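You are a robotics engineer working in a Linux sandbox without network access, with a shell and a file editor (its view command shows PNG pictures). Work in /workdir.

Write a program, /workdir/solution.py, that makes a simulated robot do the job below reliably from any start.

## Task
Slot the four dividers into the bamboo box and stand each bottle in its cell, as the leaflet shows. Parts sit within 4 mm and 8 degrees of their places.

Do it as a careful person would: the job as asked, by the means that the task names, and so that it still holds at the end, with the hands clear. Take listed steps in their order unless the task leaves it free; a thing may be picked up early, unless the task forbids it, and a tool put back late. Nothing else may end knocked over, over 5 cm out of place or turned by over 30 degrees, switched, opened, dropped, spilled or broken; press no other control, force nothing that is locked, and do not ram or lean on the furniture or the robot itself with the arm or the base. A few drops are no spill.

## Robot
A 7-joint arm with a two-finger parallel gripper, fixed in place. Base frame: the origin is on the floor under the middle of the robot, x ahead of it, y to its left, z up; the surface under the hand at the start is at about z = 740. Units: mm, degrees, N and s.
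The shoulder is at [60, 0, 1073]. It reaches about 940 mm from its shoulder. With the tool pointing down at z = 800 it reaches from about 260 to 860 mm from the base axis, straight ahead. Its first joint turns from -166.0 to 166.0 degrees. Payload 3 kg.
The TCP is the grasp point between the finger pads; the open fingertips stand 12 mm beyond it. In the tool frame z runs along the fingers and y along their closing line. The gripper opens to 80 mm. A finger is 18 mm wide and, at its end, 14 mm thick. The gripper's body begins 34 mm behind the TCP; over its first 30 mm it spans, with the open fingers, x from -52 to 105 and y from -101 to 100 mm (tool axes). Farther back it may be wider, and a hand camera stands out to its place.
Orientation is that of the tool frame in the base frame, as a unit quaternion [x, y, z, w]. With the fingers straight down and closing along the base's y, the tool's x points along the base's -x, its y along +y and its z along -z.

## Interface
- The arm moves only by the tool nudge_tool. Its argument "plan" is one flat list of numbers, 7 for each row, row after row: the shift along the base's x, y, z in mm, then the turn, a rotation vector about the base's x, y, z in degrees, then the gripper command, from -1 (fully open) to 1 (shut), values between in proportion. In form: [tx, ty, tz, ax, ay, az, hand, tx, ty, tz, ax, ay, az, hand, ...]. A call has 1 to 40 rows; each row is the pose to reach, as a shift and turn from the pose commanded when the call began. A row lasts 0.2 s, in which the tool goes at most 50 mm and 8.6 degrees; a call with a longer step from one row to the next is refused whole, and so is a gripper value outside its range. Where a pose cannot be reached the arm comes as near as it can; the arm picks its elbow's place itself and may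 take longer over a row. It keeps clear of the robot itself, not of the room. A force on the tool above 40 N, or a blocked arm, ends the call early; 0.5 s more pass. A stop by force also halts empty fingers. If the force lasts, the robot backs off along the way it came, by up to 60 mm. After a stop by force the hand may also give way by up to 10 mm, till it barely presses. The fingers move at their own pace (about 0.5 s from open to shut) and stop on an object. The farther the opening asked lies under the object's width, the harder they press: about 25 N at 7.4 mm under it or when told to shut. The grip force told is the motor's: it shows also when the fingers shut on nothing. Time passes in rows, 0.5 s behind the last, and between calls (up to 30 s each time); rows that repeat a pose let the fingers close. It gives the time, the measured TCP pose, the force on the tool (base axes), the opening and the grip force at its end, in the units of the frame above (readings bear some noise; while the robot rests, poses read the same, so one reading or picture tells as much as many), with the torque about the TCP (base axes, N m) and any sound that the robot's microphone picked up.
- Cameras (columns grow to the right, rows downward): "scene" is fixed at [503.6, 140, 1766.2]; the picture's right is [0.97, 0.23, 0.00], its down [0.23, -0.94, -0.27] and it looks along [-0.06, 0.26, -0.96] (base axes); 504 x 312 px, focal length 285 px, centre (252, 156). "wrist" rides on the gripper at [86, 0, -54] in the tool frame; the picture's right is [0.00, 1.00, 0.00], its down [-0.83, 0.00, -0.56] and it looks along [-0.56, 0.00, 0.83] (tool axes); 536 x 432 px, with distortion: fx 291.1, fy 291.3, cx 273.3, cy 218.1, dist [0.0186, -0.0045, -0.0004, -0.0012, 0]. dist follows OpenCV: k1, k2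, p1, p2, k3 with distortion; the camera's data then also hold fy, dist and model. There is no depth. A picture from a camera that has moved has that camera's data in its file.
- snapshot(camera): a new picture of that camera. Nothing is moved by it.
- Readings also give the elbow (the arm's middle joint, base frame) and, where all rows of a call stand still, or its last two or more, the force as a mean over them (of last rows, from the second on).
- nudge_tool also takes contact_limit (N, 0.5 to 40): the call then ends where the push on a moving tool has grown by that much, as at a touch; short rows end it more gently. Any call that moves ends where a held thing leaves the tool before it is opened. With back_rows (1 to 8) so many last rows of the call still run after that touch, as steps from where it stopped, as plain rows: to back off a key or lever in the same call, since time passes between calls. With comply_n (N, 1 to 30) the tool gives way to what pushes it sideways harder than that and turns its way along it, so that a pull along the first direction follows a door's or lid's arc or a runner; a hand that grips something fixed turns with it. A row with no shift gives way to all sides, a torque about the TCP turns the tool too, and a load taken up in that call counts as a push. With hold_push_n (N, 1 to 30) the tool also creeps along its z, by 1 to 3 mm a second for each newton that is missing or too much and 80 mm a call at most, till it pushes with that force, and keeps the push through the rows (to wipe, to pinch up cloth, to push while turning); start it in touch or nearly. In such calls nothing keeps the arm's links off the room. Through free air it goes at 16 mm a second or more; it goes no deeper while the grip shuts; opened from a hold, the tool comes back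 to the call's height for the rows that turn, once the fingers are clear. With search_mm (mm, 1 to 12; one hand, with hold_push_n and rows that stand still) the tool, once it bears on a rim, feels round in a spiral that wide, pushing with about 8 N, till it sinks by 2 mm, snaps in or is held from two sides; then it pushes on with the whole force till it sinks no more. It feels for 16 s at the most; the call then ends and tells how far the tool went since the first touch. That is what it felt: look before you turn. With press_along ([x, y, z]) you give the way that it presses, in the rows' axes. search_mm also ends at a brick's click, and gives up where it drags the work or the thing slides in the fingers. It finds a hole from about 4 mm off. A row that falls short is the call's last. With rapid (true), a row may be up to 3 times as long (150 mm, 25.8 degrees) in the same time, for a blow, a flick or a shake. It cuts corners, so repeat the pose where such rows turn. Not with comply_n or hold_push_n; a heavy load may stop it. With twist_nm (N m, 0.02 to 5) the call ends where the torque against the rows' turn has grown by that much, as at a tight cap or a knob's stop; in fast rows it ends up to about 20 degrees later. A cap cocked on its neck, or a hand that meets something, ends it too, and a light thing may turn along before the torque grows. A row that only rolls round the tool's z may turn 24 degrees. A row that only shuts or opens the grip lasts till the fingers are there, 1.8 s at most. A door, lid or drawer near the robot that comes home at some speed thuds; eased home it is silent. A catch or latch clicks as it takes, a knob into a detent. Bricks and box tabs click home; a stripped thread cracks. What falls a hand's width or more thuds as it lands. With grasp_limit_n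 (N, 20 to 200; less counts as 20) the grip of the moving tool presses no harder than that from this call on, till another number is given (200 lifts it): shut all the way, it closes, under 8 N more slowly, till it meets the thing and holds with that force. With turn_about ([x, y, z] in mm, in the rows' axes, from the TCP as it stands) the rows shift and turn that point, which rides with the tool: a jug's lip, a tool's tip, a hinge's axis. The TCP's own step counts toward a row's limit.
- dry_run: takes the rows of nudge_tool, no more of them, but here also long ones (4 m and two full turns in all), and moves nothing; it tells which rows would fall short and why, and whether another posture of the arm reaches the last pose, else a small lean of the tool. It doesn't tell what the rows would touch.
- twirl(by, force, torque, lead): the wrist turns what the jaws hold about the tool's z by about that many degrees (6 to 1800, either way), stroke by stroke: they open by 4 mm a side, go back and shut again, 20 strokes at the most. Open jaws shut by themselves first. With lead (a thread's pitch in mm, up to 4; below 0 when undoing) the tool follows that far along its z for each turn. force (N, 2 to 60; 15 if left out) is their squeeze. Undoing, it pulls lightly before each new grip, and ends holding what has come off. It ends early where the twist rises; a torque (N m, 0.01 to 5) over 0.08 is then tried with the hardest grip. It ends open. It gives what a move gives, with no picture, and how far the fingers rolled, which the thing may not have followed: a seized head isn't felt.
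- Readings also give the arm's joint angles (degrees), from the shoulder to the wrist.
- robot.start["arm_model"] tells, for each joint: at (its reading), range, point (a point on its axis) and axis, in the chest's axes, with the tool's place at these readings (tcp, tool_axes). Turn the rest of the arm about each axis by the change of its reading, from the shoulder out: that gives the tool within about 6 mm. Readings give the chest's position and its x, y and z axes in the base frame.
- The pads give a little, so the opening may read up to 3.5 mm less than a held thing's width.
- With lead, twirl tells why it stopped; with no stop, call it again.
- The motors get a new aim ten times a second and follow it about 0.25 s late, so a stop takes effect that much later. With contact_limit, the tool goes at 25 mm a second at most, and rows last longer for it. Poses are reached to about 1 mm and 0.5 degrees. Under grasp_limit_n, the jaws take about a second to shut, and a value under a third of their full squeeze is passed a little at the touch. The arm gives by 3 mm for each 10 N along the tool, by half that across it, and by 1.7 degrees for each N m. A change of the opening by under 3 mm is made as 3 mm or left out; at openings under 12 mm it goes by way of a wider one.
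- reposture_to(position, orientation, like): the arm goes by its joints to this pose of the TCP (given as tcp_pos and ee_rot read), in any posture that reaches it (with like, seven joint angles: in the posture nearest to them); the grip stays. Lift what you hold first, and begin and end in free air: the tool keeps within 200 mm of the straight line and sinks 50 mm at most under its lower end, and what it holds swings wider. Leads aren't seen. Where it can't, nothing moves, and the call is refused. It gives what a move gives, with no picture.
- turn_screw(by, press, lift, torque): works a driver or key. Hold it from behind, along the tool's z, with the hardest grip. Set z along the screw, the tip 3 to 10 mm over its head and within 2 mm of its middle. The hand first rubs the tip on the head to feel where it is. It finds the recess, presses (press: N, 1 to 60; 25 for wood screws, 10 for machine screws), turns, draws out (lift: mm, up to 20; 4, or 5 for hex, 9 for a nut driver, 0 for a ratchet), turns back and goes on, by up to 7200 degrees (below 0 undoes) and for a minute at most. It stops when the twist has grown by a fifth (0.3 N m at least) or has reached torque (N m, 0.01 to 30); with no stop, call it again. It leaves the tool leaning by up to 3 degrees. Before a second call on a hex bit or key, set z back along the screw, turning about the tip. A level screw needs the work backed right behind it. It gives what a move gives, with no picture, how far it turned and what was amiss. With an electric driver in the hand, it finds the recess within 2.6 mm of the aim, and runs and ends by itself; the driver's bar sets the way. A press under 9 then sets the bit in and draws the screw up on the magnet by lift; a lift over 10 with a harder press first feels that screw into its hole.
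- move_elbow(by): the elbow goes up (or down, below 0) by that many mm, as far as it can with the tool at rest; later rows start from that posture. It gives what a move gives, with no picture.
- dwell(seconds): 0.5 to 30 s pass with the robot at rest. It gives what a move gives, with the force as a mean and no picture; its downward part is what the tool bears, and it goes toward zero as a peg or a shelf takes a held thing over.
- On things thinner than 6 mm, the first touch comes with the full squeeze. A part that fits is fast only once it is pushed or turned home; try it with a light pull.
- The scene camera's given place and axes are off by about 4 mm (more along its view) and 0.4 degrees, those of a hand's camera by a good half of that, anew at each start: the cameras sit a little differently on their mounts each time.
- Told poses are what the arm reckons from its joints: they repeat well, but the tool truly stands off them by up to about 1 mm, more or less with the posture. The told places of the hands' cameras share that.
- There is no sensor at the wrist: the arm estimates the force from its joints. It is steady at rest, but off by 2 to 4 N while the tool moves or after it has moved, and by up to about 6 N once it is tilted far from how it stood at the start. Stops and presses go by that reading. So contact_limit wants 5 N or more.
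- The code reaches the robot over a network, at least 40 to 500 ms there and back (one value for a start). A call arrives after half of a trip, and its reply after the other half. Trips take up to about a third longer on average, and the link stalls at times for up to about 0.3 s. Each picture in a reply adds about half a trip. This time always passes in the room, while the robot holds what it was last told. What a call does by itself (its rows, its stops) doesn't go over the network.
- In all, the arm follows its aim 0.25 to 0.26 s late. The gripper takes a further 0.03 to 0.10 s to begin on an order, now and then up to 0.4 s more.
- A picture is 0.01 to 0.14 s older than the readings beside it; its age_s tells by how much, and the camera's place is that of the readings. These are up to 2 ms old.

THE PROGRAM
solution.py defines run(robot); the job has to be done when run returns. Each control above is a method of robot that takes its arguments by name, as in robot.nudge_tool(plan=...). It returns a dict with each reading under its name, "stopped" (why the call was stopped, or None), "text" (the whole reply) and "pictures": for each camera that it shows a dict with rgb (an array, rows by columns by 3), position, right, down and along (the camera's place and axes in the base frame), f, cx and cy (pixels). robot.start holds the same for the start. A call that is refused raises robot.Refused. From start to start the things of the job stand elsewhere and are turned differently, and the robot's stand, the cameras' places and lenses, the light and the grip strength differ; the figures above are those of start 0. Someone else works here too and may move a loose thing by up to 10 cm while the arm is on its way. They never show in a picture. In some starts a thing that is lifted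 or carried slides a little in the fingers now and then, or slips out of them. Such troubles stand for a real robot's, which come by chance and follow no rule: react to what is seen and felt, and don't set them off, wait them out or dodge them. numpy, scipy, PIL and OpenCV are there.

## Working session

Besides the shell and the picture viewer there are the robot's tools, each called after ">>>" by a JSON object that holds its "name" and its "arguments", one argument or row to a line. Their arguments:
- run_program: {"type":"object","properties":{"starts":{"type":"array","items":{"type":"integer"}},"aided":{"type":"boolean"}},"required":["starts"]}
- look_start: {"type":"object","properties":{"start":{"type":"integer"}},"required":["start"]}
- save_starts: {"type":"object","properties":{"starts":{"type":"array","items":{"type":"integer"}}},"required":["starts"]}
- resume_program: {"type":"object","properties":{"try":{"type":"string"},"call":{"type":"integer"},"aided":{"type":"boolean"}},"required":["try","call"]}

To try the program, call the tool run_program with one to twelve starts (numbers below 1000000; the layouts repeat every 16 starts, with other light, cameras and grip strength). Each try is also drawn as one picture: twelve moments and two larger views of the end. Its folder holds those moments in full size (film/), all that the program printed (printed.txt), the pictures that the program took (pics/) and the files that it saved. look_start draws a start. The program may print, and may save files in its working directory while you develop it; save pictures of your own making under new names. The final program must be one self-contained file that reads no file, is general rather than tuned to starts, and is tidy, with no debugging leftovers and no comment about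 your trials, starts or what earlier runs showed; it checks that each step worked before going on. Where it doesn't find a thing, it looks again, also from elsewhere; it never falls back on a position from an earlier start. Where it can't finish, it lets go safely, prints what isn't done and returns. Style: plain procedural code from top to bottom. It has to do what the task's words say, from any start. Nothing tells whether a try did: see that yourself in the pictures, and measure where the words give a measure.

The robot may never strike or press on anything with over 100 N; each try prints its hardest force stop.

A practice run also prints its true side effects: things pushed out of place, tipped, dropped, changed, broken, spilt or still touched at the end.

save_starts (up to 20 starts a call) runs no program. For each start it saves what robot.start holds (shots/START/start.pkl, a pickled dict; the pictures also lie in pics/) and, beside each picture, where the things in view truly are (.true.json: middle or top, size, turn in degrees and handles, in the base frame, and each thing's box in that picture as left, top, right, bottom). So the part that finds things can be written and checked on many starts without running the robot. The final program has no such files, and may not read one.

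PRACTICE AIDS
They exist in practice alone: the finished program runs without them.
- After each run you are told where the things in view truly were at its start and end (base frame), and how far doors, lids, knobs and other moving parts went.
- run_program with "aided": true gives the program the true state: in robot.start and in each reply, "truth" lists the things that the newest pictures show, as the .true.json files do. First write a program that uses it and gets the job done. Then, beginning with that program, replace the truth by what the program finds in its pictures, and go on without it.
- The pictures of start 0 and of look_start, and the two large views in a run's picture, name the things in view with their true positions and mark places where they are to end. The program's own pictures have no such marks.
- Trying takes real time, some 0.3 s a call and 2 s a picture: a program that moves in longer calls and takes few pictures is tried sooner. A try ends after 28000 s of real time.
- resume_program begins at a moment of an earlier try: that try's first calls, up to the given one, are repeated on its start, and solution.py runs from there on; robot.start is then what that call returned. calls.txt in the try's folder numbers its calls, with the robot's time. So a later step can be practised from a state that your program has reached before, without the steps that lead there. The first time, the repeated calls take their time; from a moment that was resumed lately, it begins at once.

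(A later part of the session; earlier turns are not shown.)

>>> {"name": "run_program", "arguments": {
  "starts": [1,4,5,7,9,10,11,13,14,3],
  "aided": true
}}

```text
start 1: the program ran to its end; ended at 32 s after 20 calls; force stops 0; side effects: none; picture: runs/007_start1/film.png
truly, at the start (base frame, mm): bamboo box middle [476.0, 409.0, 759.0], turned 35.0 degrees; long divider middle [361.0, 700.0, 771.0], turned -45.0 degrees; short divider middle [332.0, 672.0, 771.0], turned -45.0 degrees; short divider middle [304.0, 643.0, 771.0], turned -45.0 degrees; short divider middle [276.0, 615.0, 771.0], turned -45.0 degrees; perfume bottle middle [704.0, 266.0, 784.0], turned -114.0 degrees; cleanser bottle middle [563.0, 273.0, 789.0], turned 34.0 degrees; foundation bottle middle [736.0, 199.0, 788.0], turned 27.0 degrees; sunscreen bottle middle [457.0, 572.0, 785.0], turned -1.0 degrees; cologne bottle middle [637.0, 462.0, 779.0], turned 141.0 degrees; hair oil bottle middle [770.0, 63.0, 782.0], turned 16.0 degrees; nail polish bottle middle [363.0, 551.0, 780.0], turned -80.0 degrees; nail polish bottle middle [806.0, 414.0, 780.0], turned -110.0 degrees
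truly, at the end (base frame, mm): bamboo box middle [476.0, 409.0, 759.0], turned 35.0 degrees; long divider middle [361.0, 700.0, 771.0], turned -45.0 degrees; short divider middle [332.0, 672.0, 771.0], turned -45.0 degrees; short divider middle [304.0, 643.0, 771.0], turned -45.0 degrees; short divider middle [276.0, 615.0, 771.0], turned -45.0 degrees; perfume bottle middle [704.0, 266.0, 784.0], turned -114.0 degrees; cleanser bottle middle [563.0, 273.0, 789.0], turned 34.0 degrees; foundation bottle middle [736.0, 199.0, 788.0], turned 27.0 degrees; sunscreen bottle middle [457.0, 572.0, 785.0], turned -1.0 degrees; cologne bottle middle [637.0, 462.0, 779.0], turned 141.0 degrees; hair oil bottle middle [770.0, 63.0, 782.0], turned 16.0 degrees; nail polish bottle middle [363.0, 551.0, 780.0], turned -80.0 degrees; nail polish bottle middle [806.0, 414.0, 780.0], turned -110.0 degrees; leaflet middle [663.0, 747.0, 873.0], turned -36.0 degrees

start 4: the program ran to its end; ended at 33 s after 20 calls; force stops 0; side effects: none; picture: runs/007_start4/film.png
truly, at the start (base frame, mm): bamboo box middle [411.0, 551.0, 759.0], turned -82.0 degrees; long divider middle [255.0, 735.0, 771.0], turned -45.0 degrees; short divider middle [226.0, 707.0, 771.0], turned -45.0 degrees; short divider middle [198.0, 679.0, 771.0], turned -45.0 degrees; short divider middle [170.0, 651.0, 771.0], turned -45.0 degrees; perfume bottle middle [593.0, 388.0, 784.0], turned 84.0 degrees; cleanser bottle middle [503.0, 265.0, 789.0], turned -101.0 degrees; foundation bottle middle [779.0, 446.0, 788.0], turned 140.0 degrees; sunscreen bottle middle [361.0, 296.0, 785.0], turned 82.0 degrees; cologne bottle middle [591.0, 481.0, 779.0], turned 138.0 degrees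; hair oil bottle middle [703.0, 297.0, 782.0], turned 125.0 degrees; nail polish bottle middle [659.0, 447.0, 780.0], turned -2.0 degrees; nail polish bottle middle [619.0, 90.0, 780.0], turned 103.0 degrees
truly, at the end (base frame, mm): bamboo box middle [411.0, 551.0, 759.0], turned -82.0 degrees; long divider middle [255.0, 735.0, 771.0], turned -45.0 degrees; short divider middle [226.0, 707.0, 771.0], turned -45.0 degrees; short divider middle [198.0, 679.0, 771.0], turned -45.0 degrees; short divider middle [170.0, 651.0, 771.0], turned -45.0 degrees; perfume bottle middle [593.0, 388.0, 784.0], turned 84.0 degrees; cleanser bottle middle [503.0, 265.0, 789.0], turned -101.0 degrees; foundation bottle middle [779.0, 446.0, 788.0], turned 140.0 degrees; sunscreen bottle middle [361.0, 296.0, 785.0], turned 82.0 degrees; cologne bottle middle [591.0, 481.0, 779.0], turned 138.0 degrees; hair oil bottle middle [703.0, 297.0, 782.0], turned 125.0 degrees; nail polish bottle middle [659.0, 447.0, 780.0], turned -2.0 degrees; nail polish bottle middle [619.0, 90.0, 780.0], turned 103.0 degrees; leaflet middle [621.0, 712.0, 873.0], turned -42.0 degrees

start 5: the program ran to its end; ended at 33 s after 20 calls; force stops 0; side effects: none; picture: runs/007_start5/film.png
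truly, at the start (base frame, mm): bamboo box middle [442.0, 483.0, 759.0], turned -119.0 degrees; long divider middle [255.0, 735.0, 771.0], turned -45.0 degrees; short divider middle [226.0, 707.0, 771.0], turned -45.0 degrees; short divider middle [198.0, 679.0, 771.0], turned -45.0 degrees; short divider middle [170.0, 651.0, 771.0], turned -45.0 degrees; perfume bottle middle [720.0, 381.0, 784.0], turned 174.0 degrees; cleanser bottle middle [515.0, 296.0, 789.0], turned -107.0 degrees; foundation bottle middle [662.0, 511.0, 788.0], turned 87.0 degrees; sunscreen bottle middle [282.0, 384.0, 785.0], turned 124.0 degrees; cologne bottle middle [625.0, 266.0, 779.0], turned 18.0 degrees; hair oil bottle middle [774.0, 239.0, 782.0], turned -140.0 degrees; nail polish bottle middle [654.0, 331.0, 780.0], turned 131.0 degrees; nail polish bottle middle [656.0, 191.0, 780.0], turned -121.0 degrees
truly, at the end (base frame, mm): bamboo box middle [442.0, 483.0, 759.0], turned -119.0 degrees; long divider middle [255.0, 735.0, 771.0], turned -45.0 degrees; short divider middle [226.0, 707.0, 771.0], turned -45.0 degrees; short divider middle [198.0, 679.0, 771.0], turned -45.0 degrees; short divider middle [170.0, 651.0, 771.0], turned -45.0 degrees; perfume bottle middle [720.0, 381.0, 784.0], turned 174.0 degrees; cleanser bottle middle [515.0, 296.0, 789.0], turned -107.0 degrees; foundation bottle middle [662.0, 511.0, 788.0], turned 87.0 degrees; sunscreen bottle middle [282.0, 384.0, 785.0], turned 124.0 degrees; cologne bottle middle [625.0, 266.0, 779.0], turned 18.0 degrees; hair oil bottle middle [774.0, 239.0, 782.0], turned -140.0 degrees; nail polish bottle middle [654.0, 331.0, 780.0], turned 131.0 degrees; nail polish bottle middle [656.0, 191.0, 780.0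], turned -121.0 degrees; leaflet middle [541.0, 783.0, 873.0], turned -42.0 degrees

start 7: the program ran to its end; ended at 41 s after 20 calls; force stops 0; side effects: none; picture: runs/007_start7/film.png
truly, at the start (base frame, mm): bamboo box middle [272.0, 547.0, 759.0], turned -67.0 degrees; long divider middle [184.0, 806.0, 771.0], turned -45.0 degrees; short divider middle [155.0, 778.0, 771.0], turned -45.0 degrees; short divider middle [127.0, 750.0, 771.0], turned -45.0 degrees; short divider middle [99.0, 721.0, 771.0], turned -45.0 degrees; perfume bottle middle [743.0, 523.0, 784.0], turned -161.0 degrees; cleanser bottle middle [542.0, 497.0, 789.0], turned 34.0 degrees; foundation bottle middle [629.0, 407.0, 788.0], turned 79.0 degrees; sunscreen bottle middle [394.0, 287.0, 785.0], turned -47.0 degrees; cologne bottle middle [491.0, 329.0, 779.0], turned 16.0 degrees; hair oil bottle middle [396.0, 401.0, 782.0], turned -53.0 degrees; nail polish bottle middle [438.0, 576.0, 780.0], turned -78.0 degrees; nail polish bottle middle [493.0, 420.0, 780.0], turned 45.0 degrees
truly, at the end (base frame, mm): bamboo box middle [272.0, 547.0, 759.0], turned -67.0 degrees; long divider middle [184.0, 806.0, 771.0], turned -45.0 degrees; short divider middle [155.0, 778.0, 771.0], turned -45.0 degrees; short divider middle [127.0, 750.0, 771.0], turned -45.0 degrees; short divider middle [99.0, 721.0, 771.0], turned -45.0 degrees; perfume bottle middle [743.0, 523.0, 784.0], turned -161.0 degrees; cleanser bottle middle [542.0, 497.0, 789.0], turned 34.0 degrees; foundation bottle middle [629.0, 407.0, 788.0], turned 79.0 degrees; cologne bottle middle [491.0, 329.0, 779.0], turned 16.0 degrees; nail polish bottle middle [438.0, 576.0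, 780.0], turned -78.0 degrees; nail polish bottle middle [493.0, 420.0, 780.0], turned 45.0 degrees; leaflet middle [512.0, 810.0, 873.0], turned -57.0 degrees

start 9: the program ran to its end; ended at 29 s after 20 calls; force stops 0; side effects: none; picture: runs/007_start9/film.png
truly, at the start (base frame, mm): bamboo box middle [510.0, 561.0, 759.0], turned 49.0 degrees; long divider middle [396.0, 735.0, 771.0], turned -45.0 degrees; short divider middle [368.0, 707.0, 771.0], turned -45.0 degrees; short divider middle [339.0, 679.0, 771.0], turned -45.0 degrees; short divider middle [311.0, 651.0, 771.0], turned -45.0 degrees; perfume bottle middle [792.0, 284.0, 784.0], turned -57.0 degrees; cleanser bottle middle [738.0, 222.0, 789.0], turned 80.0 degrees; foundation bottle middle [629.0, 195.0, 788.0], turned -145.0 degrees; sunscreen bottle middle [518.0, 304.0, 785.0], turned -107.0 degrees; cologne bottle middle [713.0, 338.0, 779.0], turned 168.0 degrees; hair oil bottle middle [624.0, 366.0, 782.0], turned -34.0 degrees; nail polish bottle middle [653.0, 466.0, 780.0], turned -141.0 degrees; nail polish bottle middle [814.0, 118.0, 780.0], turned 124.0 degrees
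truly, at the end (base frame, mm): bamboo box middle [510.0, 561.0, 759.0], turned 49.0 degrees; long divider middle [396.0, 735.0, 771.0], turned -45.0 degrees; short divider middle [368.0, 707.0, 771.0], turned -45.0 degrees; short divider middle [339.0, 679.0, 771.0], turned -45.0 degrees; short divider middle [311.0, 651.0, 771.0], turned -45.0 degrees; perfume bottle middle [792.0, 284.0, 784.0], turned -57.0 degrees; cleanser bottle middle [738.0, 222.0, 789.0], turned 80.0 degrees; foundation bottle middle [629.0, 195.0, 788.0], turned -145.0 degrees; sunscreen bottle middle [518.0, 304.0, 785.0], turned -107.0 degrees; cologne bottle middle [713.0, 338.0, 779.0], turned 168.0 degrees; hair oil bottle middle [624.0, 366.0, 782.0], turned -34.0 degrees; nail polish bottle middle [653.0, 466.0, 780.0], turned -141.0 degrees; nail polish bottle middle [814.0, 118.0, 780.0], turned 124.0 degrees; leaflet middle [699.0, 769.0, 873.0], turned -37.0 degrees

start 10: the program ran to its end; ended at 31 s after 20 calls; force stops 0; side effects: none; picture: runs/007_start10/film.png
truly, at the start (base frame, mm): bamboo box middle [286.0, 556.0, 759.0], turned 121.0 degrees; long divider middle [219.0, 771.0, 771.0], turned -45.0 degrees; short divider middle [191.0, 742.0, 771.0], turned -45.0 degrees; short divider middle [163.0, 714.0, 771.0], turned -45.0 degrees; short divider middle [134.0, 686.0, 771.0], turned -45.0 degrees; perfume bottle middle [764.0, 498.0, 784.0], turned 33.0 degrees; cleanser bottle middle [463.0, 401.0, 789.0], turned 19.0 degrees; foundation bottle middle [523.0, 245.0, 788.0], turned 136.0 degrees; sunscreen bottle middle [355.0, 657.0, 785.0], turned 141.0 degrees; cologne bottle middle [576.0, 144.0, 779.0], turned 3.0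 degrees; hair oil bottle middle [654.0, 359.0, 782.0], turned -61.0 degrees; nail polish bottle middle [477.0, 593.0, 780.0], turned 101.0 degrees; nail polish bottle middle [629.0, 226.0, 780.0], turned 45.0 degrees
truly, at the end (base frame, mm): bamboo box middle [286.0, 556.0, 759.0], turned 121.0 degrees; long divider middle [219.0, 771.0, 771.0], turned -45.0 degrees; short divider middle [191.0, 742.0, 771.0], turned -45.0 degrees; short divider middle [163.0, 714.0, 771.0], turned -45.0 degrees; short divider middle [134.0, 686.0, 771.0], turned -45.0 degrees; perfume bottle middle [764.0, 498.0, 784.0], turned 33.0 degrees; cleanser bottle middle [463.0, 401.0, 789.0], turned 19.0 degrees; foundation bottle middle [523.0, 245.0, 788.0], turned 136.0 degrees; sunscreen bottle middle [355.0, 657.0, 785.0], turned 141.0 degrees; cologne bottle middle [576.0, 144.0, 779.0], turned 3.0 degrees; hair oil bottle middle [654.0, 359.0, 782.0], turned -61.0 degrees; nail polish bottle middle [477.0, 593.0, 780.0], turned 101.0 degrees; nail polish bottle middle [629.0, 226.0, 780.0], turned 45.0 degrees; leaflet middle [589.0, 698.0, 873.0], turned -48.0 degrees

start 11: the program ran to its end; ended at 31 s after 20 calls; force stops 0; side effects: none; picture: runs/007_start11/film.png
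truly, at the start (base frame, mm): bamboo box middle [561.0, 358.0, 759.0], turned 96.0 degrees; long divider middle [550.0, 590.0, 771.0], turned -90.0 degrees; short divider middle [510.0, 590.0, 771.0], turned -90.0 degrees; short divider middle [470.0, 590.0, 771.0], turned -90.0 degrees; short divider middle [430.0, 590.0, 771.0], turned -90.0 degrees; perfume bottle middle [351.0, 163.0, 784.0], turned 179.0 degrees; cleanser bottle middle [652.0, -160.0, 789.0], turned -86.0 degrees; foundation bottle middle [491.0, -100.0, 788.0], turned -108.0 degrees; sunscreen bottle middle [483.0, 122.0, 785.0], turned -143.0 degrees; cologne bottle middle [574.0, 177.0, 779.0], turned -155.0 degrees; hair oil bottle middle [390.0, 33.0, 782.0], turned 25.0 degrees; nail polish bottle middle [349.0, -46.0, 780.0], turned 104.0 degrees; nail polish bottle middle [404.0, 346.0, 780.0], turned 29.0 degrees; leaflet middle [798.0, 246.0, 873.0], turned -80.0 degrees
truly, at the end (base frame, mm): bamboo box middle [561.0, 358.0, 759.0], turned 96.0 degrees; long divider middle [550.0, 590.0, 771.0], turned -90.0 degrees; short divider middle [510.0, 590.0, 771.0], turned -90.0 degrees; short divider middle [470.0, 590.0, 771.0], turned -90.0 degrees; short divider middle [430.0, 590.0, 771.0], turned -90.0 degrees; perfume bottle middle [351.0, 163.0, 784.0], turned 179.0 degrees; cleanser bottle middle [652.0, -160.0, 789.0], turned -86.0 degrees; foundation bottle middle [491.0, -100.0, 788.0], turned -108.0 degrees; sunscreen bottle middle [483.0, 122.0, 785.0], turned -143.0 degrees; cologne bottle middle [574.0, 177.0, 779.0], turned -155.0 degrees; hair oil bottle middle [390.0, 33.0, 782.0], turned 25.0 degrees; nail polish bottle middle [349.0, -46.0, 780.0], turned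 104.0 degrees; nail polish bottle middle [404.0, 346.0, 780.0], turned 29.0 degrees; leaflet middle [798.0, 246.0, 873.0], turned -80.0 degrees

start 13: the program ran to its end; ended at 35 s after 20 calls; force stops 0; side effects: none; picture: runs/007_start13/film.png
truly, at the start (base frame, mm): bamboo box middle [56.0, 531.0, 759.0], turned -60.0 degrees; long divider middle [42.0, 806.0, 771.0], turned -45.0 degrees; short divider middle [14.0, 778.0, 771.0], turned -45.0 degrees; short divider middle [-14.0, 750.0, 771.0], turned -45.0 degrees; short divider middle [-42.0, 721.0, 771.0], turned -45.0 degrees; perfume bottle middle [149.0, 627.0, 784.0], turned 63.0 degrees; cleanser bottle middle [592.0, 463.0, 789.0], turned -104.0 degrees; foundation bottle middle [231.0, 589.0, 788.0], turned -136.0 degrees; sunscreen bottle middle [397.0, 218.0, 785.0], turned -10.0 degrees; cologne bottle middle [367.0, 449.0, 779.0], turned -130.0 degrees; hair oil bottle middle [483.0, 349.0, 782.0], turned -108.0 degrees; nail polish bottle middle [310.0, 483.0, 780.0], turned 21.0 degrees; nail polish bottle middle [359.0, 364.0, 780.0], turned 163.0 degrees; leaflet middle [435.0, 805.0, 873.0], turned -52.0 degrees
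truly, at the end (base frame, mm): bamboo box middle [56.0, 531.0, 759.0], turned -60.0 degrees; long divider middle [42.0, 806.0, 771.0], turned -45.0 degrees; short divider middle [14.0, 778.0, 771.0], turned -45.0 degrees; short divider middle [-14.0, 750.0, 771.0], turned -45.0 degrees; short divider middle [-42.0, 721.0, 771.0], turned -45.0 degrees; cleanser bottle middle [592.0, 463.0, 789.0], turned -104.0 degrees; foundation bottle middle [231.0, 589.0, 788.0], turned -136.0 degrees; cologne bottle middle [367.0, 449.0, 779.0], turned -130.0 degrees; hair oil bottle middle [483.0, 349.0, 782.0], turned -108.0 degrees; nail polish bottle middle [310.0, 483.0, 780.0], turned 21.0 degrees; leaflet middle [435.0, 805.0, 873.0], turned -52.0 degrees

start 14: the program ran to its end; ended at 30 s after 20 calls; force stops 0; side effects: none; picture: runs/007_start14/film.png
truly, at the start (base frame, mm): bamboo box middle [399.0, 582.0, 759.0], turned 145.0 degrees; long divider middle [254.0, 806.0, 771.0], turned -45.0 degrees; short divider middle [226.0, 778.0, 771.0], turned -45.0 degrees; short divider middle [198.0, 750.0, 771.0], turned -45.0 degrees; short divider middle [170.0, 721.0, 771.0], turned -45.0 degrees; perfume bottle middle [466.0, 349.0, 784.0], turned -83.0 degrees; cleanser bottle middle [554.0, 633.0, 789.0], turned -121.0 degrees; foundation bottle middle [640.0, 522.0, 788.0], turned 89.0 degrees; sunscreen bottle middle [297.0, 520.0, 785.0], turned -148.0 degrees; cologne bottle middle [550.0, 302.0, 779.0], turned -57.0 degrees; hair oil bottle middle [803.0, 329.0, 782.0], turned 97.0 degrees; nail polish bottle middle [363.0, 441.0, 780.0], turned -88.0 degrees; nail polish bottle middle [654.0, 356.0, 780.0], turned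 -180.0 degrees
truly, at the end (base frame, mm): bamboo box middle [399.0, 582.0, 759.0], turned 145.0 degrees; long divider middle [254.0, 806.0, 771.0], turned -45.0 degrees; short divider middle [226.0, 778.0, 771.0], turned -45.0 degrees; short divider middle [198.0, 750.0, 771.0], turned -45.0 degrees; short divider middle [170.0, 721.0, 771.0], turned -45.0 degrees; perfume bottle middle [466.0, 349.0, 784.0], turned -83.0 degrees; cleanser bottle middle [554.0, 633.0, 789.0], turned -121.0 degrees; foundation bottle middle [640.0, 522.0, 788.0], turned 89.0 degrees; sunscreen bottle middle [297.0, 520.0, 785.0], turned -148.0 degrees; cologne bottle middle [550.0, 302.0, 779.0], turned -57.0 degrees; hair oil bottle middle [803.0, 329.0, 782.0], turned 97.0 degrees; nail polish bottle middle [363.0, 441.0, 780.0], turned -88.0 degrees; nail polish bottle middle [654.0, 356.0, 780.0], turned -180.0 degrees; leaflet middle [681.0, 710.0, 873.0], turned -44.0 degrees

start 3: the program ran to its end; ended at 34 s after 20 calls; force stops 0; side effects: none; picture: runs/007_start3/film.png
truly, at the start (base frame, mm): bamboo box middle [299.0, 470.0, 759.0], turned 108.0 degrees; long divider middle [184.0, 735.0, 771.0], turned -45.0 degrees; short divider middle [156.0, 707.0, 771.0], turned -45.0 degrees; short divider middle [127.0, 679.0, 771.0], turned -45.0 degrees; short divider middle [99.0, 651.0, 771.0], turned -45.0 degrees; perfume bottle middle [601.0, 445.0, 784.0], turned -146.0 degrees; cleanser bottle middle [486.0, 154.0, 789.0], turned -134.0 degrees; foundation bottle middle [676.0, 376.0, 788.0], turned 155.0 degrees; sunscreen bottle middle [398.0, 309.0, 785.0], turned 45.0 degrees; cologne bottle middle [604.0, 283.0,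 779.0], turned -125.0 degrees; hair oil bottle middle [465.0, 244.0, 782.0], turned -19.0 degrees; nail polish bottle middle [505.0, 510.0, 780.0], turned 8.0 degrees; nail polish bottle middle [332.0, 254.0, 780.0], turned -137.0 degrees
truly, at the end (base frame, mm): bamboo box middle [299.0, 470.0, 759.0], turned 108.0 degrees; long divider middle [184.0, 735.0, 771.0], turned -45.0 degrees; short divider middle [156.0, 707.0, 771.0], turned -45.0 degrees; short divider middle [127.0, 679.0, 771.0], turned -45.0 degrees; short divider middle [99.0, 651.0, 771.0], turned -45.0 degrees; perfume bottle middle [601.0, 445.0, 784.0], turned -146.0 degrees; cleanser bottle middle [486.0, 154.0, 789.0], turned -134.0 degrees; foundation bottle middle [676.0, 376.0, 788.0], turned 155.0 degrees; cologne bottle middle [604.0, 283.0, 779.0], turned -125.0 degrees; hair oil bottle middle [465.0, 244.0, 782.0], turned -19.0 degrees; nail polish bottle middle [505.0, 510.0, 780.0], turned 8.0 degrees; leaflet middle [550.0, 713.0, 873.0], turned -44.0 degrees
```

```bash
cd /workdir && ls -la . src dev runs && cat src/1_things.py
```

```text
.:
total 36
drwxr-xr-x  8 agent agent 4096 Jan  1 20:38 .
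drwxr-xr-x 22 root  root  4096 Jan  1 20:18 ..
drwxr-xr-x  2 agent agent 4096 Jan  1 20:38 dev
drwxr-xr-x  2 agent agent 4096 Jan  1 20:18 pics
drwxr-xr-x 17 agent agent 4096 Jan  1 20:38 runs
drwxr-xr-x 18 agent agent 4096 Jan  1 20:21 shots
-rw-r--r--  1 agent agent 2322 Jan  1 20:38 solution.py
drwxr-xr-x  2 agent agent 4096 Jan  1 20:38 src
drwxr-xr-x  3 agent agent 4096 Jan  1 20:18 start0

dev:
total 13380
drwxr-xr-x 2 agent agent    4096 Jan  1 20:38 .
drwxr-xr-x 8 agent agent    4096 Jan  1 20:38 ..
-rw-r--r-- 1 agent agent 1240405 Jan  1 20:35 a.png
-rw-r--r-- 1 agent agent 1596102 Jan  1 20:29 b.png
-rw-r--r-- 1 agent agent     920 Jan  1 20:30 ba.py
-rw-r--r-- 1 agent agent    1881 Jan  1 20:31 ba2.py
-rw-r--r-- 1 agent agent    1165 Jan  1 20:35 ba3.py
-rw-r--r-- 1 agent agent    1307 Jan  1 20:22 base.py
-rw-r--r-- 1 agent agent 1407526 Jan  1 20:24 c.png
-rw-r--r-- 1 agent agent    1329 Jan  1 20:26 chk.py
-rw-r--r-- 1 agent agent    1436 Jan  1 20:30 col.py
-rw-r--r-- 1 agent agent    4838 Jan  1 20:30 core0.py
-rw-r--r-- 1 agent agent    1279 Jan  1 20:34 hand.py
-rw-r--r-- 1 agent agent     490 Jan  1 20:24 m2.py
-rw-r--r-- 1 agent agent 4094199 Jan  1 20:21 mS.png
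-rw-r--r-- 1 agent agent 5290418 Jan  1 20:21 mW.png
-rw-r--r-- 1 agent agent     799 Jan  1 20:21 mont.py
-rw-r--r-- 1 agent agent    1427 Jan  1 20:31 rect.py
-rw-r--r-- 1 agent agent    1015 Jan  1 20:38 surv.py
-rw-r--r-- 1 agent agent     483 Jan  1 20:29 v.py

runs:
total 68
drwxr-xr-x 17 agent agent 4096 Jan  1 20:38 .
drwxr-xr-x  8 agent agent 4096 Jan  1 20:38 ..
drwxr-xr-x  3 agent agent 4096 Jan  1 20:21 002_start1
drwxr-xr-x  4 agent agent 4096 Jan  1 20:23 003_start12
drwxr-xr-x  4 agent agent 4096 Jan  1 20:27 004_start12
drwxr-xr-x  4 agent agent 4096 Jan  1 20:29 005_start12
drwxr-xr-x  4 agent agent 4096 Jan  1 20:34 006_start13
drwxr-xr-x  4 agent agent 4096 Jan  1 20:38 007_start1
drwxr-xr-x  4 agent agent 4096 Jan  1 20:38 007_start10
drwxr-xr-x  4 agent agent 4096 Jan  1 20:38 007_start11
drwxr-xr-x  4 agent agent 4096 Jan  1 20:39 007_start13
drwxr-xr-x  4 agent agent 4096 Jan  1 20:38 007_start14
drwxr-xr-x  4 agent agent 4096 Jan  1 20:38 007_start3
drwxr-xr-x  4 agent agent 4096 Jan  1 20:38 007_start4
drwxr-xr-x  4 agent agent 4096 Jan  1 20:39 007_start5
drwxr-xr-x  4 agent agent 4096 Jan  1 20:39 007_start7
drwxr-xr-x  4 agent agent 4096 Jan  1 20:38 007_start9

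src:
total 32
drwxr-xr-x 2 agent agent  4096 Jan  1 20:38 .
drwxr-xr-x 8 agent agent  4096 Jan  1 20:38 ..
-rw-r--r-- 1 agent agent  9175 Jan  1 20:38 1_things.py
-rw-r--r-- 1 agent agent 11911 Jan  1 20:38 2_sight.py
"""Slot four dividers into a bamboo box and stand eight bottles in its cells.

Every thing is modelled as a few blocks. The wrist camera finds a thing roughly
by its colour and exactly by fitting the blocks' edges to the picture. The same
blocks serve to choose grasps that keep the hand clear. Poses are 4 x 4 matrices
in the base frame; a thing's origin is the middle of its foot. Units: mm, degrees.
"""
import itertools

import cv2
import numpy as np
from numpy.linalg import inv, norm
from scipy.ndimage import gaussian_filter, gaussian_filter1d
from scipy.spatial.transform import Rotation


class Trouble(Exception):
    """A step did not work out."""


# ---------------------------------------------------------------- poses

def motion(v):
    """The transform for a shift and a rotation vector, six numbers in all."""
    pose = np.eye(4)
    pose[:3, :3] = Rotation.from_rotvec(np.radians(v[3:])).as_matrix()
    pose[:3, 3] = v[:3]
    return pose


def frame(x=0.0, y=0.0, z=0.0, yaw=0.0):
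    return motion([x, y, z, 0, 0, yaw])


def turn_of(pose):
    return Rotation.from_matrix(pose[:3, :3]).as_rotvec(degrees=True)


def carry(pose, points):
    return np.asarray(points, float) @ pose[:3, :3].T + pose[:3, 3]


def shifted(pose, x=0.0, y=0.0, z=0.0):
    return frame(x, y, z) @ pose


def turned(pose, rotvec):
    """The pose turned about its own origin and the base's axes."""
    result = motion([0, 0, 0, *rotvec]) @ pose
    result[:3, 3] = pose[:3, 3]
    return result


def apart(a, b):
    """Distance and angle between two poses."""
    return norm(a[:3, 3] - b[:3, 3]), norm(turn_of(a @ inv(b)))


def heading(pose):
    return np.degrees(np.arctan2(-pose[0, 1], pose[1, 1]))


def wrap(angle):
    return (angle + 180) % 360 - 180


def hand_pose(x, y, z, yaw, pitch=0.0):
    """Fingers down, camera looking towards yaw; pitch swings the fingertips that way."""
    return frame(x, y, z, yaw) @ motion([0, 0, 0, 0, 180 - pitch, 0])


# ---------------------------------------------------------------- the things

TABLE = 740.0
SHOULDER = np.array([60.0, 0.0, 1073.0])
BOX_FLOOR, BOX_RIM, DIVIDER_HEIGHT = 8.0, 38.0, 46.0
GROOVES_X, GROOVE_Y = (-41.0, 16.0, 57.0), -8.0

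# Body length, width and height, cap radius and whole height.
BOTTLES = {
    "perfume": (46.6, 46.6, 57.6, 11.8, 88.0),
    "cleanser": (46.8, 46.8, 71.7, 11.0, 98.0),
    "foundation": (46.8, 30.5, 61.7, 9.9, 96.0),
    "sunscreen": (46.6, 30.5, 65.4, 10.8, 90.0),
    "cologne": (46.6, 30.4, 51.7, 10.9, 78.0),
    "hair oil": (46.6, 30.4, 49.7, 8.3, 84.0),
    "red polish": (30.4, 30.4, 43.8, 7.0, 80.0),
    "pink polish": (30.4, 30.4, 43.8, 7.2, 80.0),
}

# The leaflet's plan in its order: x, y and yaw in the box, whose name plate faces -y.
# A bottle's labels are on its two y faces.
PLAN = {
    "long divider": (0.0, GROOVE_Y, 0),
    "short divider 1": (GROOVES_X[0], 0.0, 90),
    "short divider 2": (GROOVES_X[1], 0.0, 90),
    "short divider 3": (GROOVES_X[2], 0.0, 90),
    "perfume": (-69.5, 20.5, 0),
    "cleanser": (-12.5, 20.5, 0),
    "foundation": (36.5, 20.5, 90),
    "sunscreen": (77.5, 20.5, 90),
    "cologne": (-69.5, -28.5, 0),
    "hair oil": (-12.5, -28.5, 0),
    "red polish": (36.5, -28.5, 0),
    "pink polish": (77.5, -28.5, 0),
}
DIVIDERS = [name for name in PLAN if name not in BOTTLES]
RACK_SLOTS = {name: frame(0, 60 - 40 * k, 8) for k, name in enumerate(DIVIDERS)}

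# Hue, its spread, and the ranges of saturation and brightness, with the table as white.
WALNUT = (24, 8, 0.55, 1.1, 0.06, 0.72)
COLOURS = {
    "perfume": (277, 22, 0.22, 1.1, 0.10, 2),
    "cleanser": (116, 30, 0.15, 0.75, 0.15, 2),
    "foundation": (28, 7, 0.22, 0.62, 0.35, 2),
    "sunscreen": (47, 7, 0.42, 1.1, 0.35, 2),
    "cologne": (220, 15, 0.28, 1.1, 0.10, 2),
    "hair oil": (24, 6, 0.56, 1.1, 0.35, 2),
    "red polish": (-1, 10, 0.55, 1.1, 0.12, 2),
    "pink polish": (-20, 19, 0.14, 0.56, 0.35, 2),
    "box": (36, 8, 0.30, 0.90, 0.15, 2),
    "full rack": WALNUT,
    **{name: WALNUT for name in DIVIDERS},
}

# The sheet leans back on its stand. Its coloured spots, in mm on the sheet: the
# plan view at 0.6 of full size, and some bottles in the other drawings.
SHEET = motion([0, 0, 6, -30, 0, 0])
SHEET_SPOTS = [(name, 100 + 0.6 * PLAN[name][0], 45 + 0.6 * PLAN[name][1] + dy)
               for name in BOTTLES for dy in (-8, 8)]
SHEET_SPOTS += [("perfume", -135, 69), ("cleanser", -108, 62), ("cologne", -140, 51),
                ("hair oil", -112, 45), ("cologne", -78, 143), ("hair oil", -59, 136),
                ("perfume", 131, 231), ("cleanser", 149, 229), ("red polish", 58, 134)]


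def block(x0, x1, y0, y1, z0, z1, radius=0.0):
    """Middle, half sizes and edge radius."""
    return [(x0 + x1) / 2, (y0 + y1) / 2, (z0 + z1) / 2,
            abs(x1 - x0) / 2, abs(y1 - y0) / 2, abs(z1 - z0) / 2, radius]


def spans(half, cuts, width):
    """What is left of -half..half between cuts of that width."""
    ends = [-half] + [c + s * width / 2 for c in cuts for s in (-1, 1)] + [half]
    return list(zip(ends[::2], ends[1::2]))


def build_shapes():
    box = [block(-105.5, 105.5, -56.5, 56.5, 0, BOX_FLOOR)]
    for s in (-1, 1):
        box.append(block(-105.5, 105.5, s * 51, s * 56.5, 0, BOX_RIM))
        box.append(block(s * 100, s * 105.5, -56.5, 56.5, 0, BOX_RIM))
        box += [block(a, b, s * 46.5, s * 56.5, 0, BOX_RIM) for a, b in spans(100, GROOVES_X, 6)]
        box += [block(s * 95.5, s * 105.5, a, b, 0, BOX_RIM) for a, b in spans(51, [GROOVE_Y], 6)]
    half, top = DIVIDER_HEIGHT / 2, DIVIDER_HEIGHT
    long = [block(a, b, -2.5, 2.5, 0, top) for a, b in spans(99, GROOVES_X, 7)]
    short = [block(a, b, -2.5, 2.5, 0, top) for a, b in spans(50, [GROOVE_Y], 6)]
    shapes = {name: short + [block(-50, 50, -2.5, 2.5, half, top)] for name in DIVIDERS}
    shapes["long divider"] = long + [block(-99, 99, -2.5, 2.5, 0, half)]
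    shapes["box"] = box
    shapes["rack"] = [block(-60, 60, -85, 85, 0, 8)] + [
        block(-40, 40, slot[1, 3] + s * 3, slot[1, 3] + s * 8, 0, 20)
        for slot in RACK_SLOTS.values() for s in (-1, 1)]
    shapes["full rack"] = [np.add(b, [*RACK_SLOTS[name][:3, 3], 0, 0, 0, 0])
                           for name in DIVIDERS for b in shapes[name]]
    shapes["leaflet"] = [block(-215, 215, -3, 130, -5, 302)]
    for name, (length, width, body, cap, height) in BOTTLES.items():
        shapes[name] = [block(-length / 2, length / 2, -width / 2, width / 2, 0, body, 4.5),
                        block(-cap, cap, -cap, cap, body, height, cap)]
    return {name: np.array(blocks, float) for name, blocks in shapes.items()}


def finger_blocks(opening):
    steps = ((9, 0, 14, -8, 12), (10, 3, 20, -21, -8), (11, 6, 27, -34, -21))
    return np.array([block(-x, x, s * (opening / 2 + y0), s * (opening / 2 + y1), z0, z1)
                     for x, y0, y1, z0, z1 in steps for s in (-1, 1)])


def depth_outside(points, blocks):
    """Distance of each point from the nearest block, negative inside."""
    radius = blocks[:, 6]
    q = np.abs(points[:, None] - blocks[:, :3]) - blocks[:, 3:6]
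    side = q[..., :2] + radius[:, None]
    side = norm(np.maximum(side, 0), axis=2) + np.minimum(side.max(2), 0) - radius
    q = np.stack([side, q[..., 2]], 2)
    return (norm(np.maximum(q, 0), axis=2) + np.minimum(q.max(2), 0)).min(1)


def edge_samples(blocks):
    """Points along the true edges: place, direction, both face normals, radius, is-cap."""
    rows, axes = [], np.eye(3)
    for b, k, s1, s2 in itertools.product(blocks, range(3), (-1, 1), (-1, 1)):
        half, radius = b[3:6], b[6]
        is_cap = radius >= half[0]
        if is_cap and k != 2:
            continue
        n1, n2 = s1 * axes[(k + 1) % 3], s2 * axes[(k + 2) % 3]
        reach = half[k] - (3 if is_cap else radius + 1.5)
        for t in np.linspace(-reach, reach, max(3, int(reach / 1.6))):
            place = b[:3] + (n1 + n2) * (half - radius) + t * axes[k]
            rows.append([*place, *axes[k], *n1, *n2, radius, is_cap])
    rows = np.array(rows)
    across = 0.3 * (rows[:, 6:9] - rows[:, 9:12])
    free = np.minimum(depth_outside(rows[:, :3] + across, blocks),
                      depth_outside(rows[:, :3] - across, blocks)) > 0.1
    return rows[free | (rows[:, 12] > 0)]


def surface_points(blocks, step):
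    points = []
    for b in blocks:
        grid = np.array(list(itertools.product(
            *[np.linspace(-1, 1, int(np.ceil(2 * h / step)) + 1) for h in b[3:6]])))
        points.append(b[:3] + grid[np.abs(grid).max(1) == 1] * b[3:6])
    return np.vstack(points)


SHAPES = build_shapes()
EDGES = {name: edge_samples(SHAPES[name]) for name in COLOURS}
HAND_POINTS = np.vstack([
    surface_points(np.array([block(-21, 21, -102, 102, -50, -34),
                             block(-52, -21, -19, 19, -50, -34),
                             block(68, 107, -16, 16, -60, -40)]), 8),
    surface_points(np.array([block(-21, 21, -102, 102, -100, -50),
                             block(-52, 107, -19, 19, -90, -60),
                             block(-50, 70, -90, 90, -160, -105),
                             block(-50, 50, -50, 50, -260, -160)]), 25)])
```

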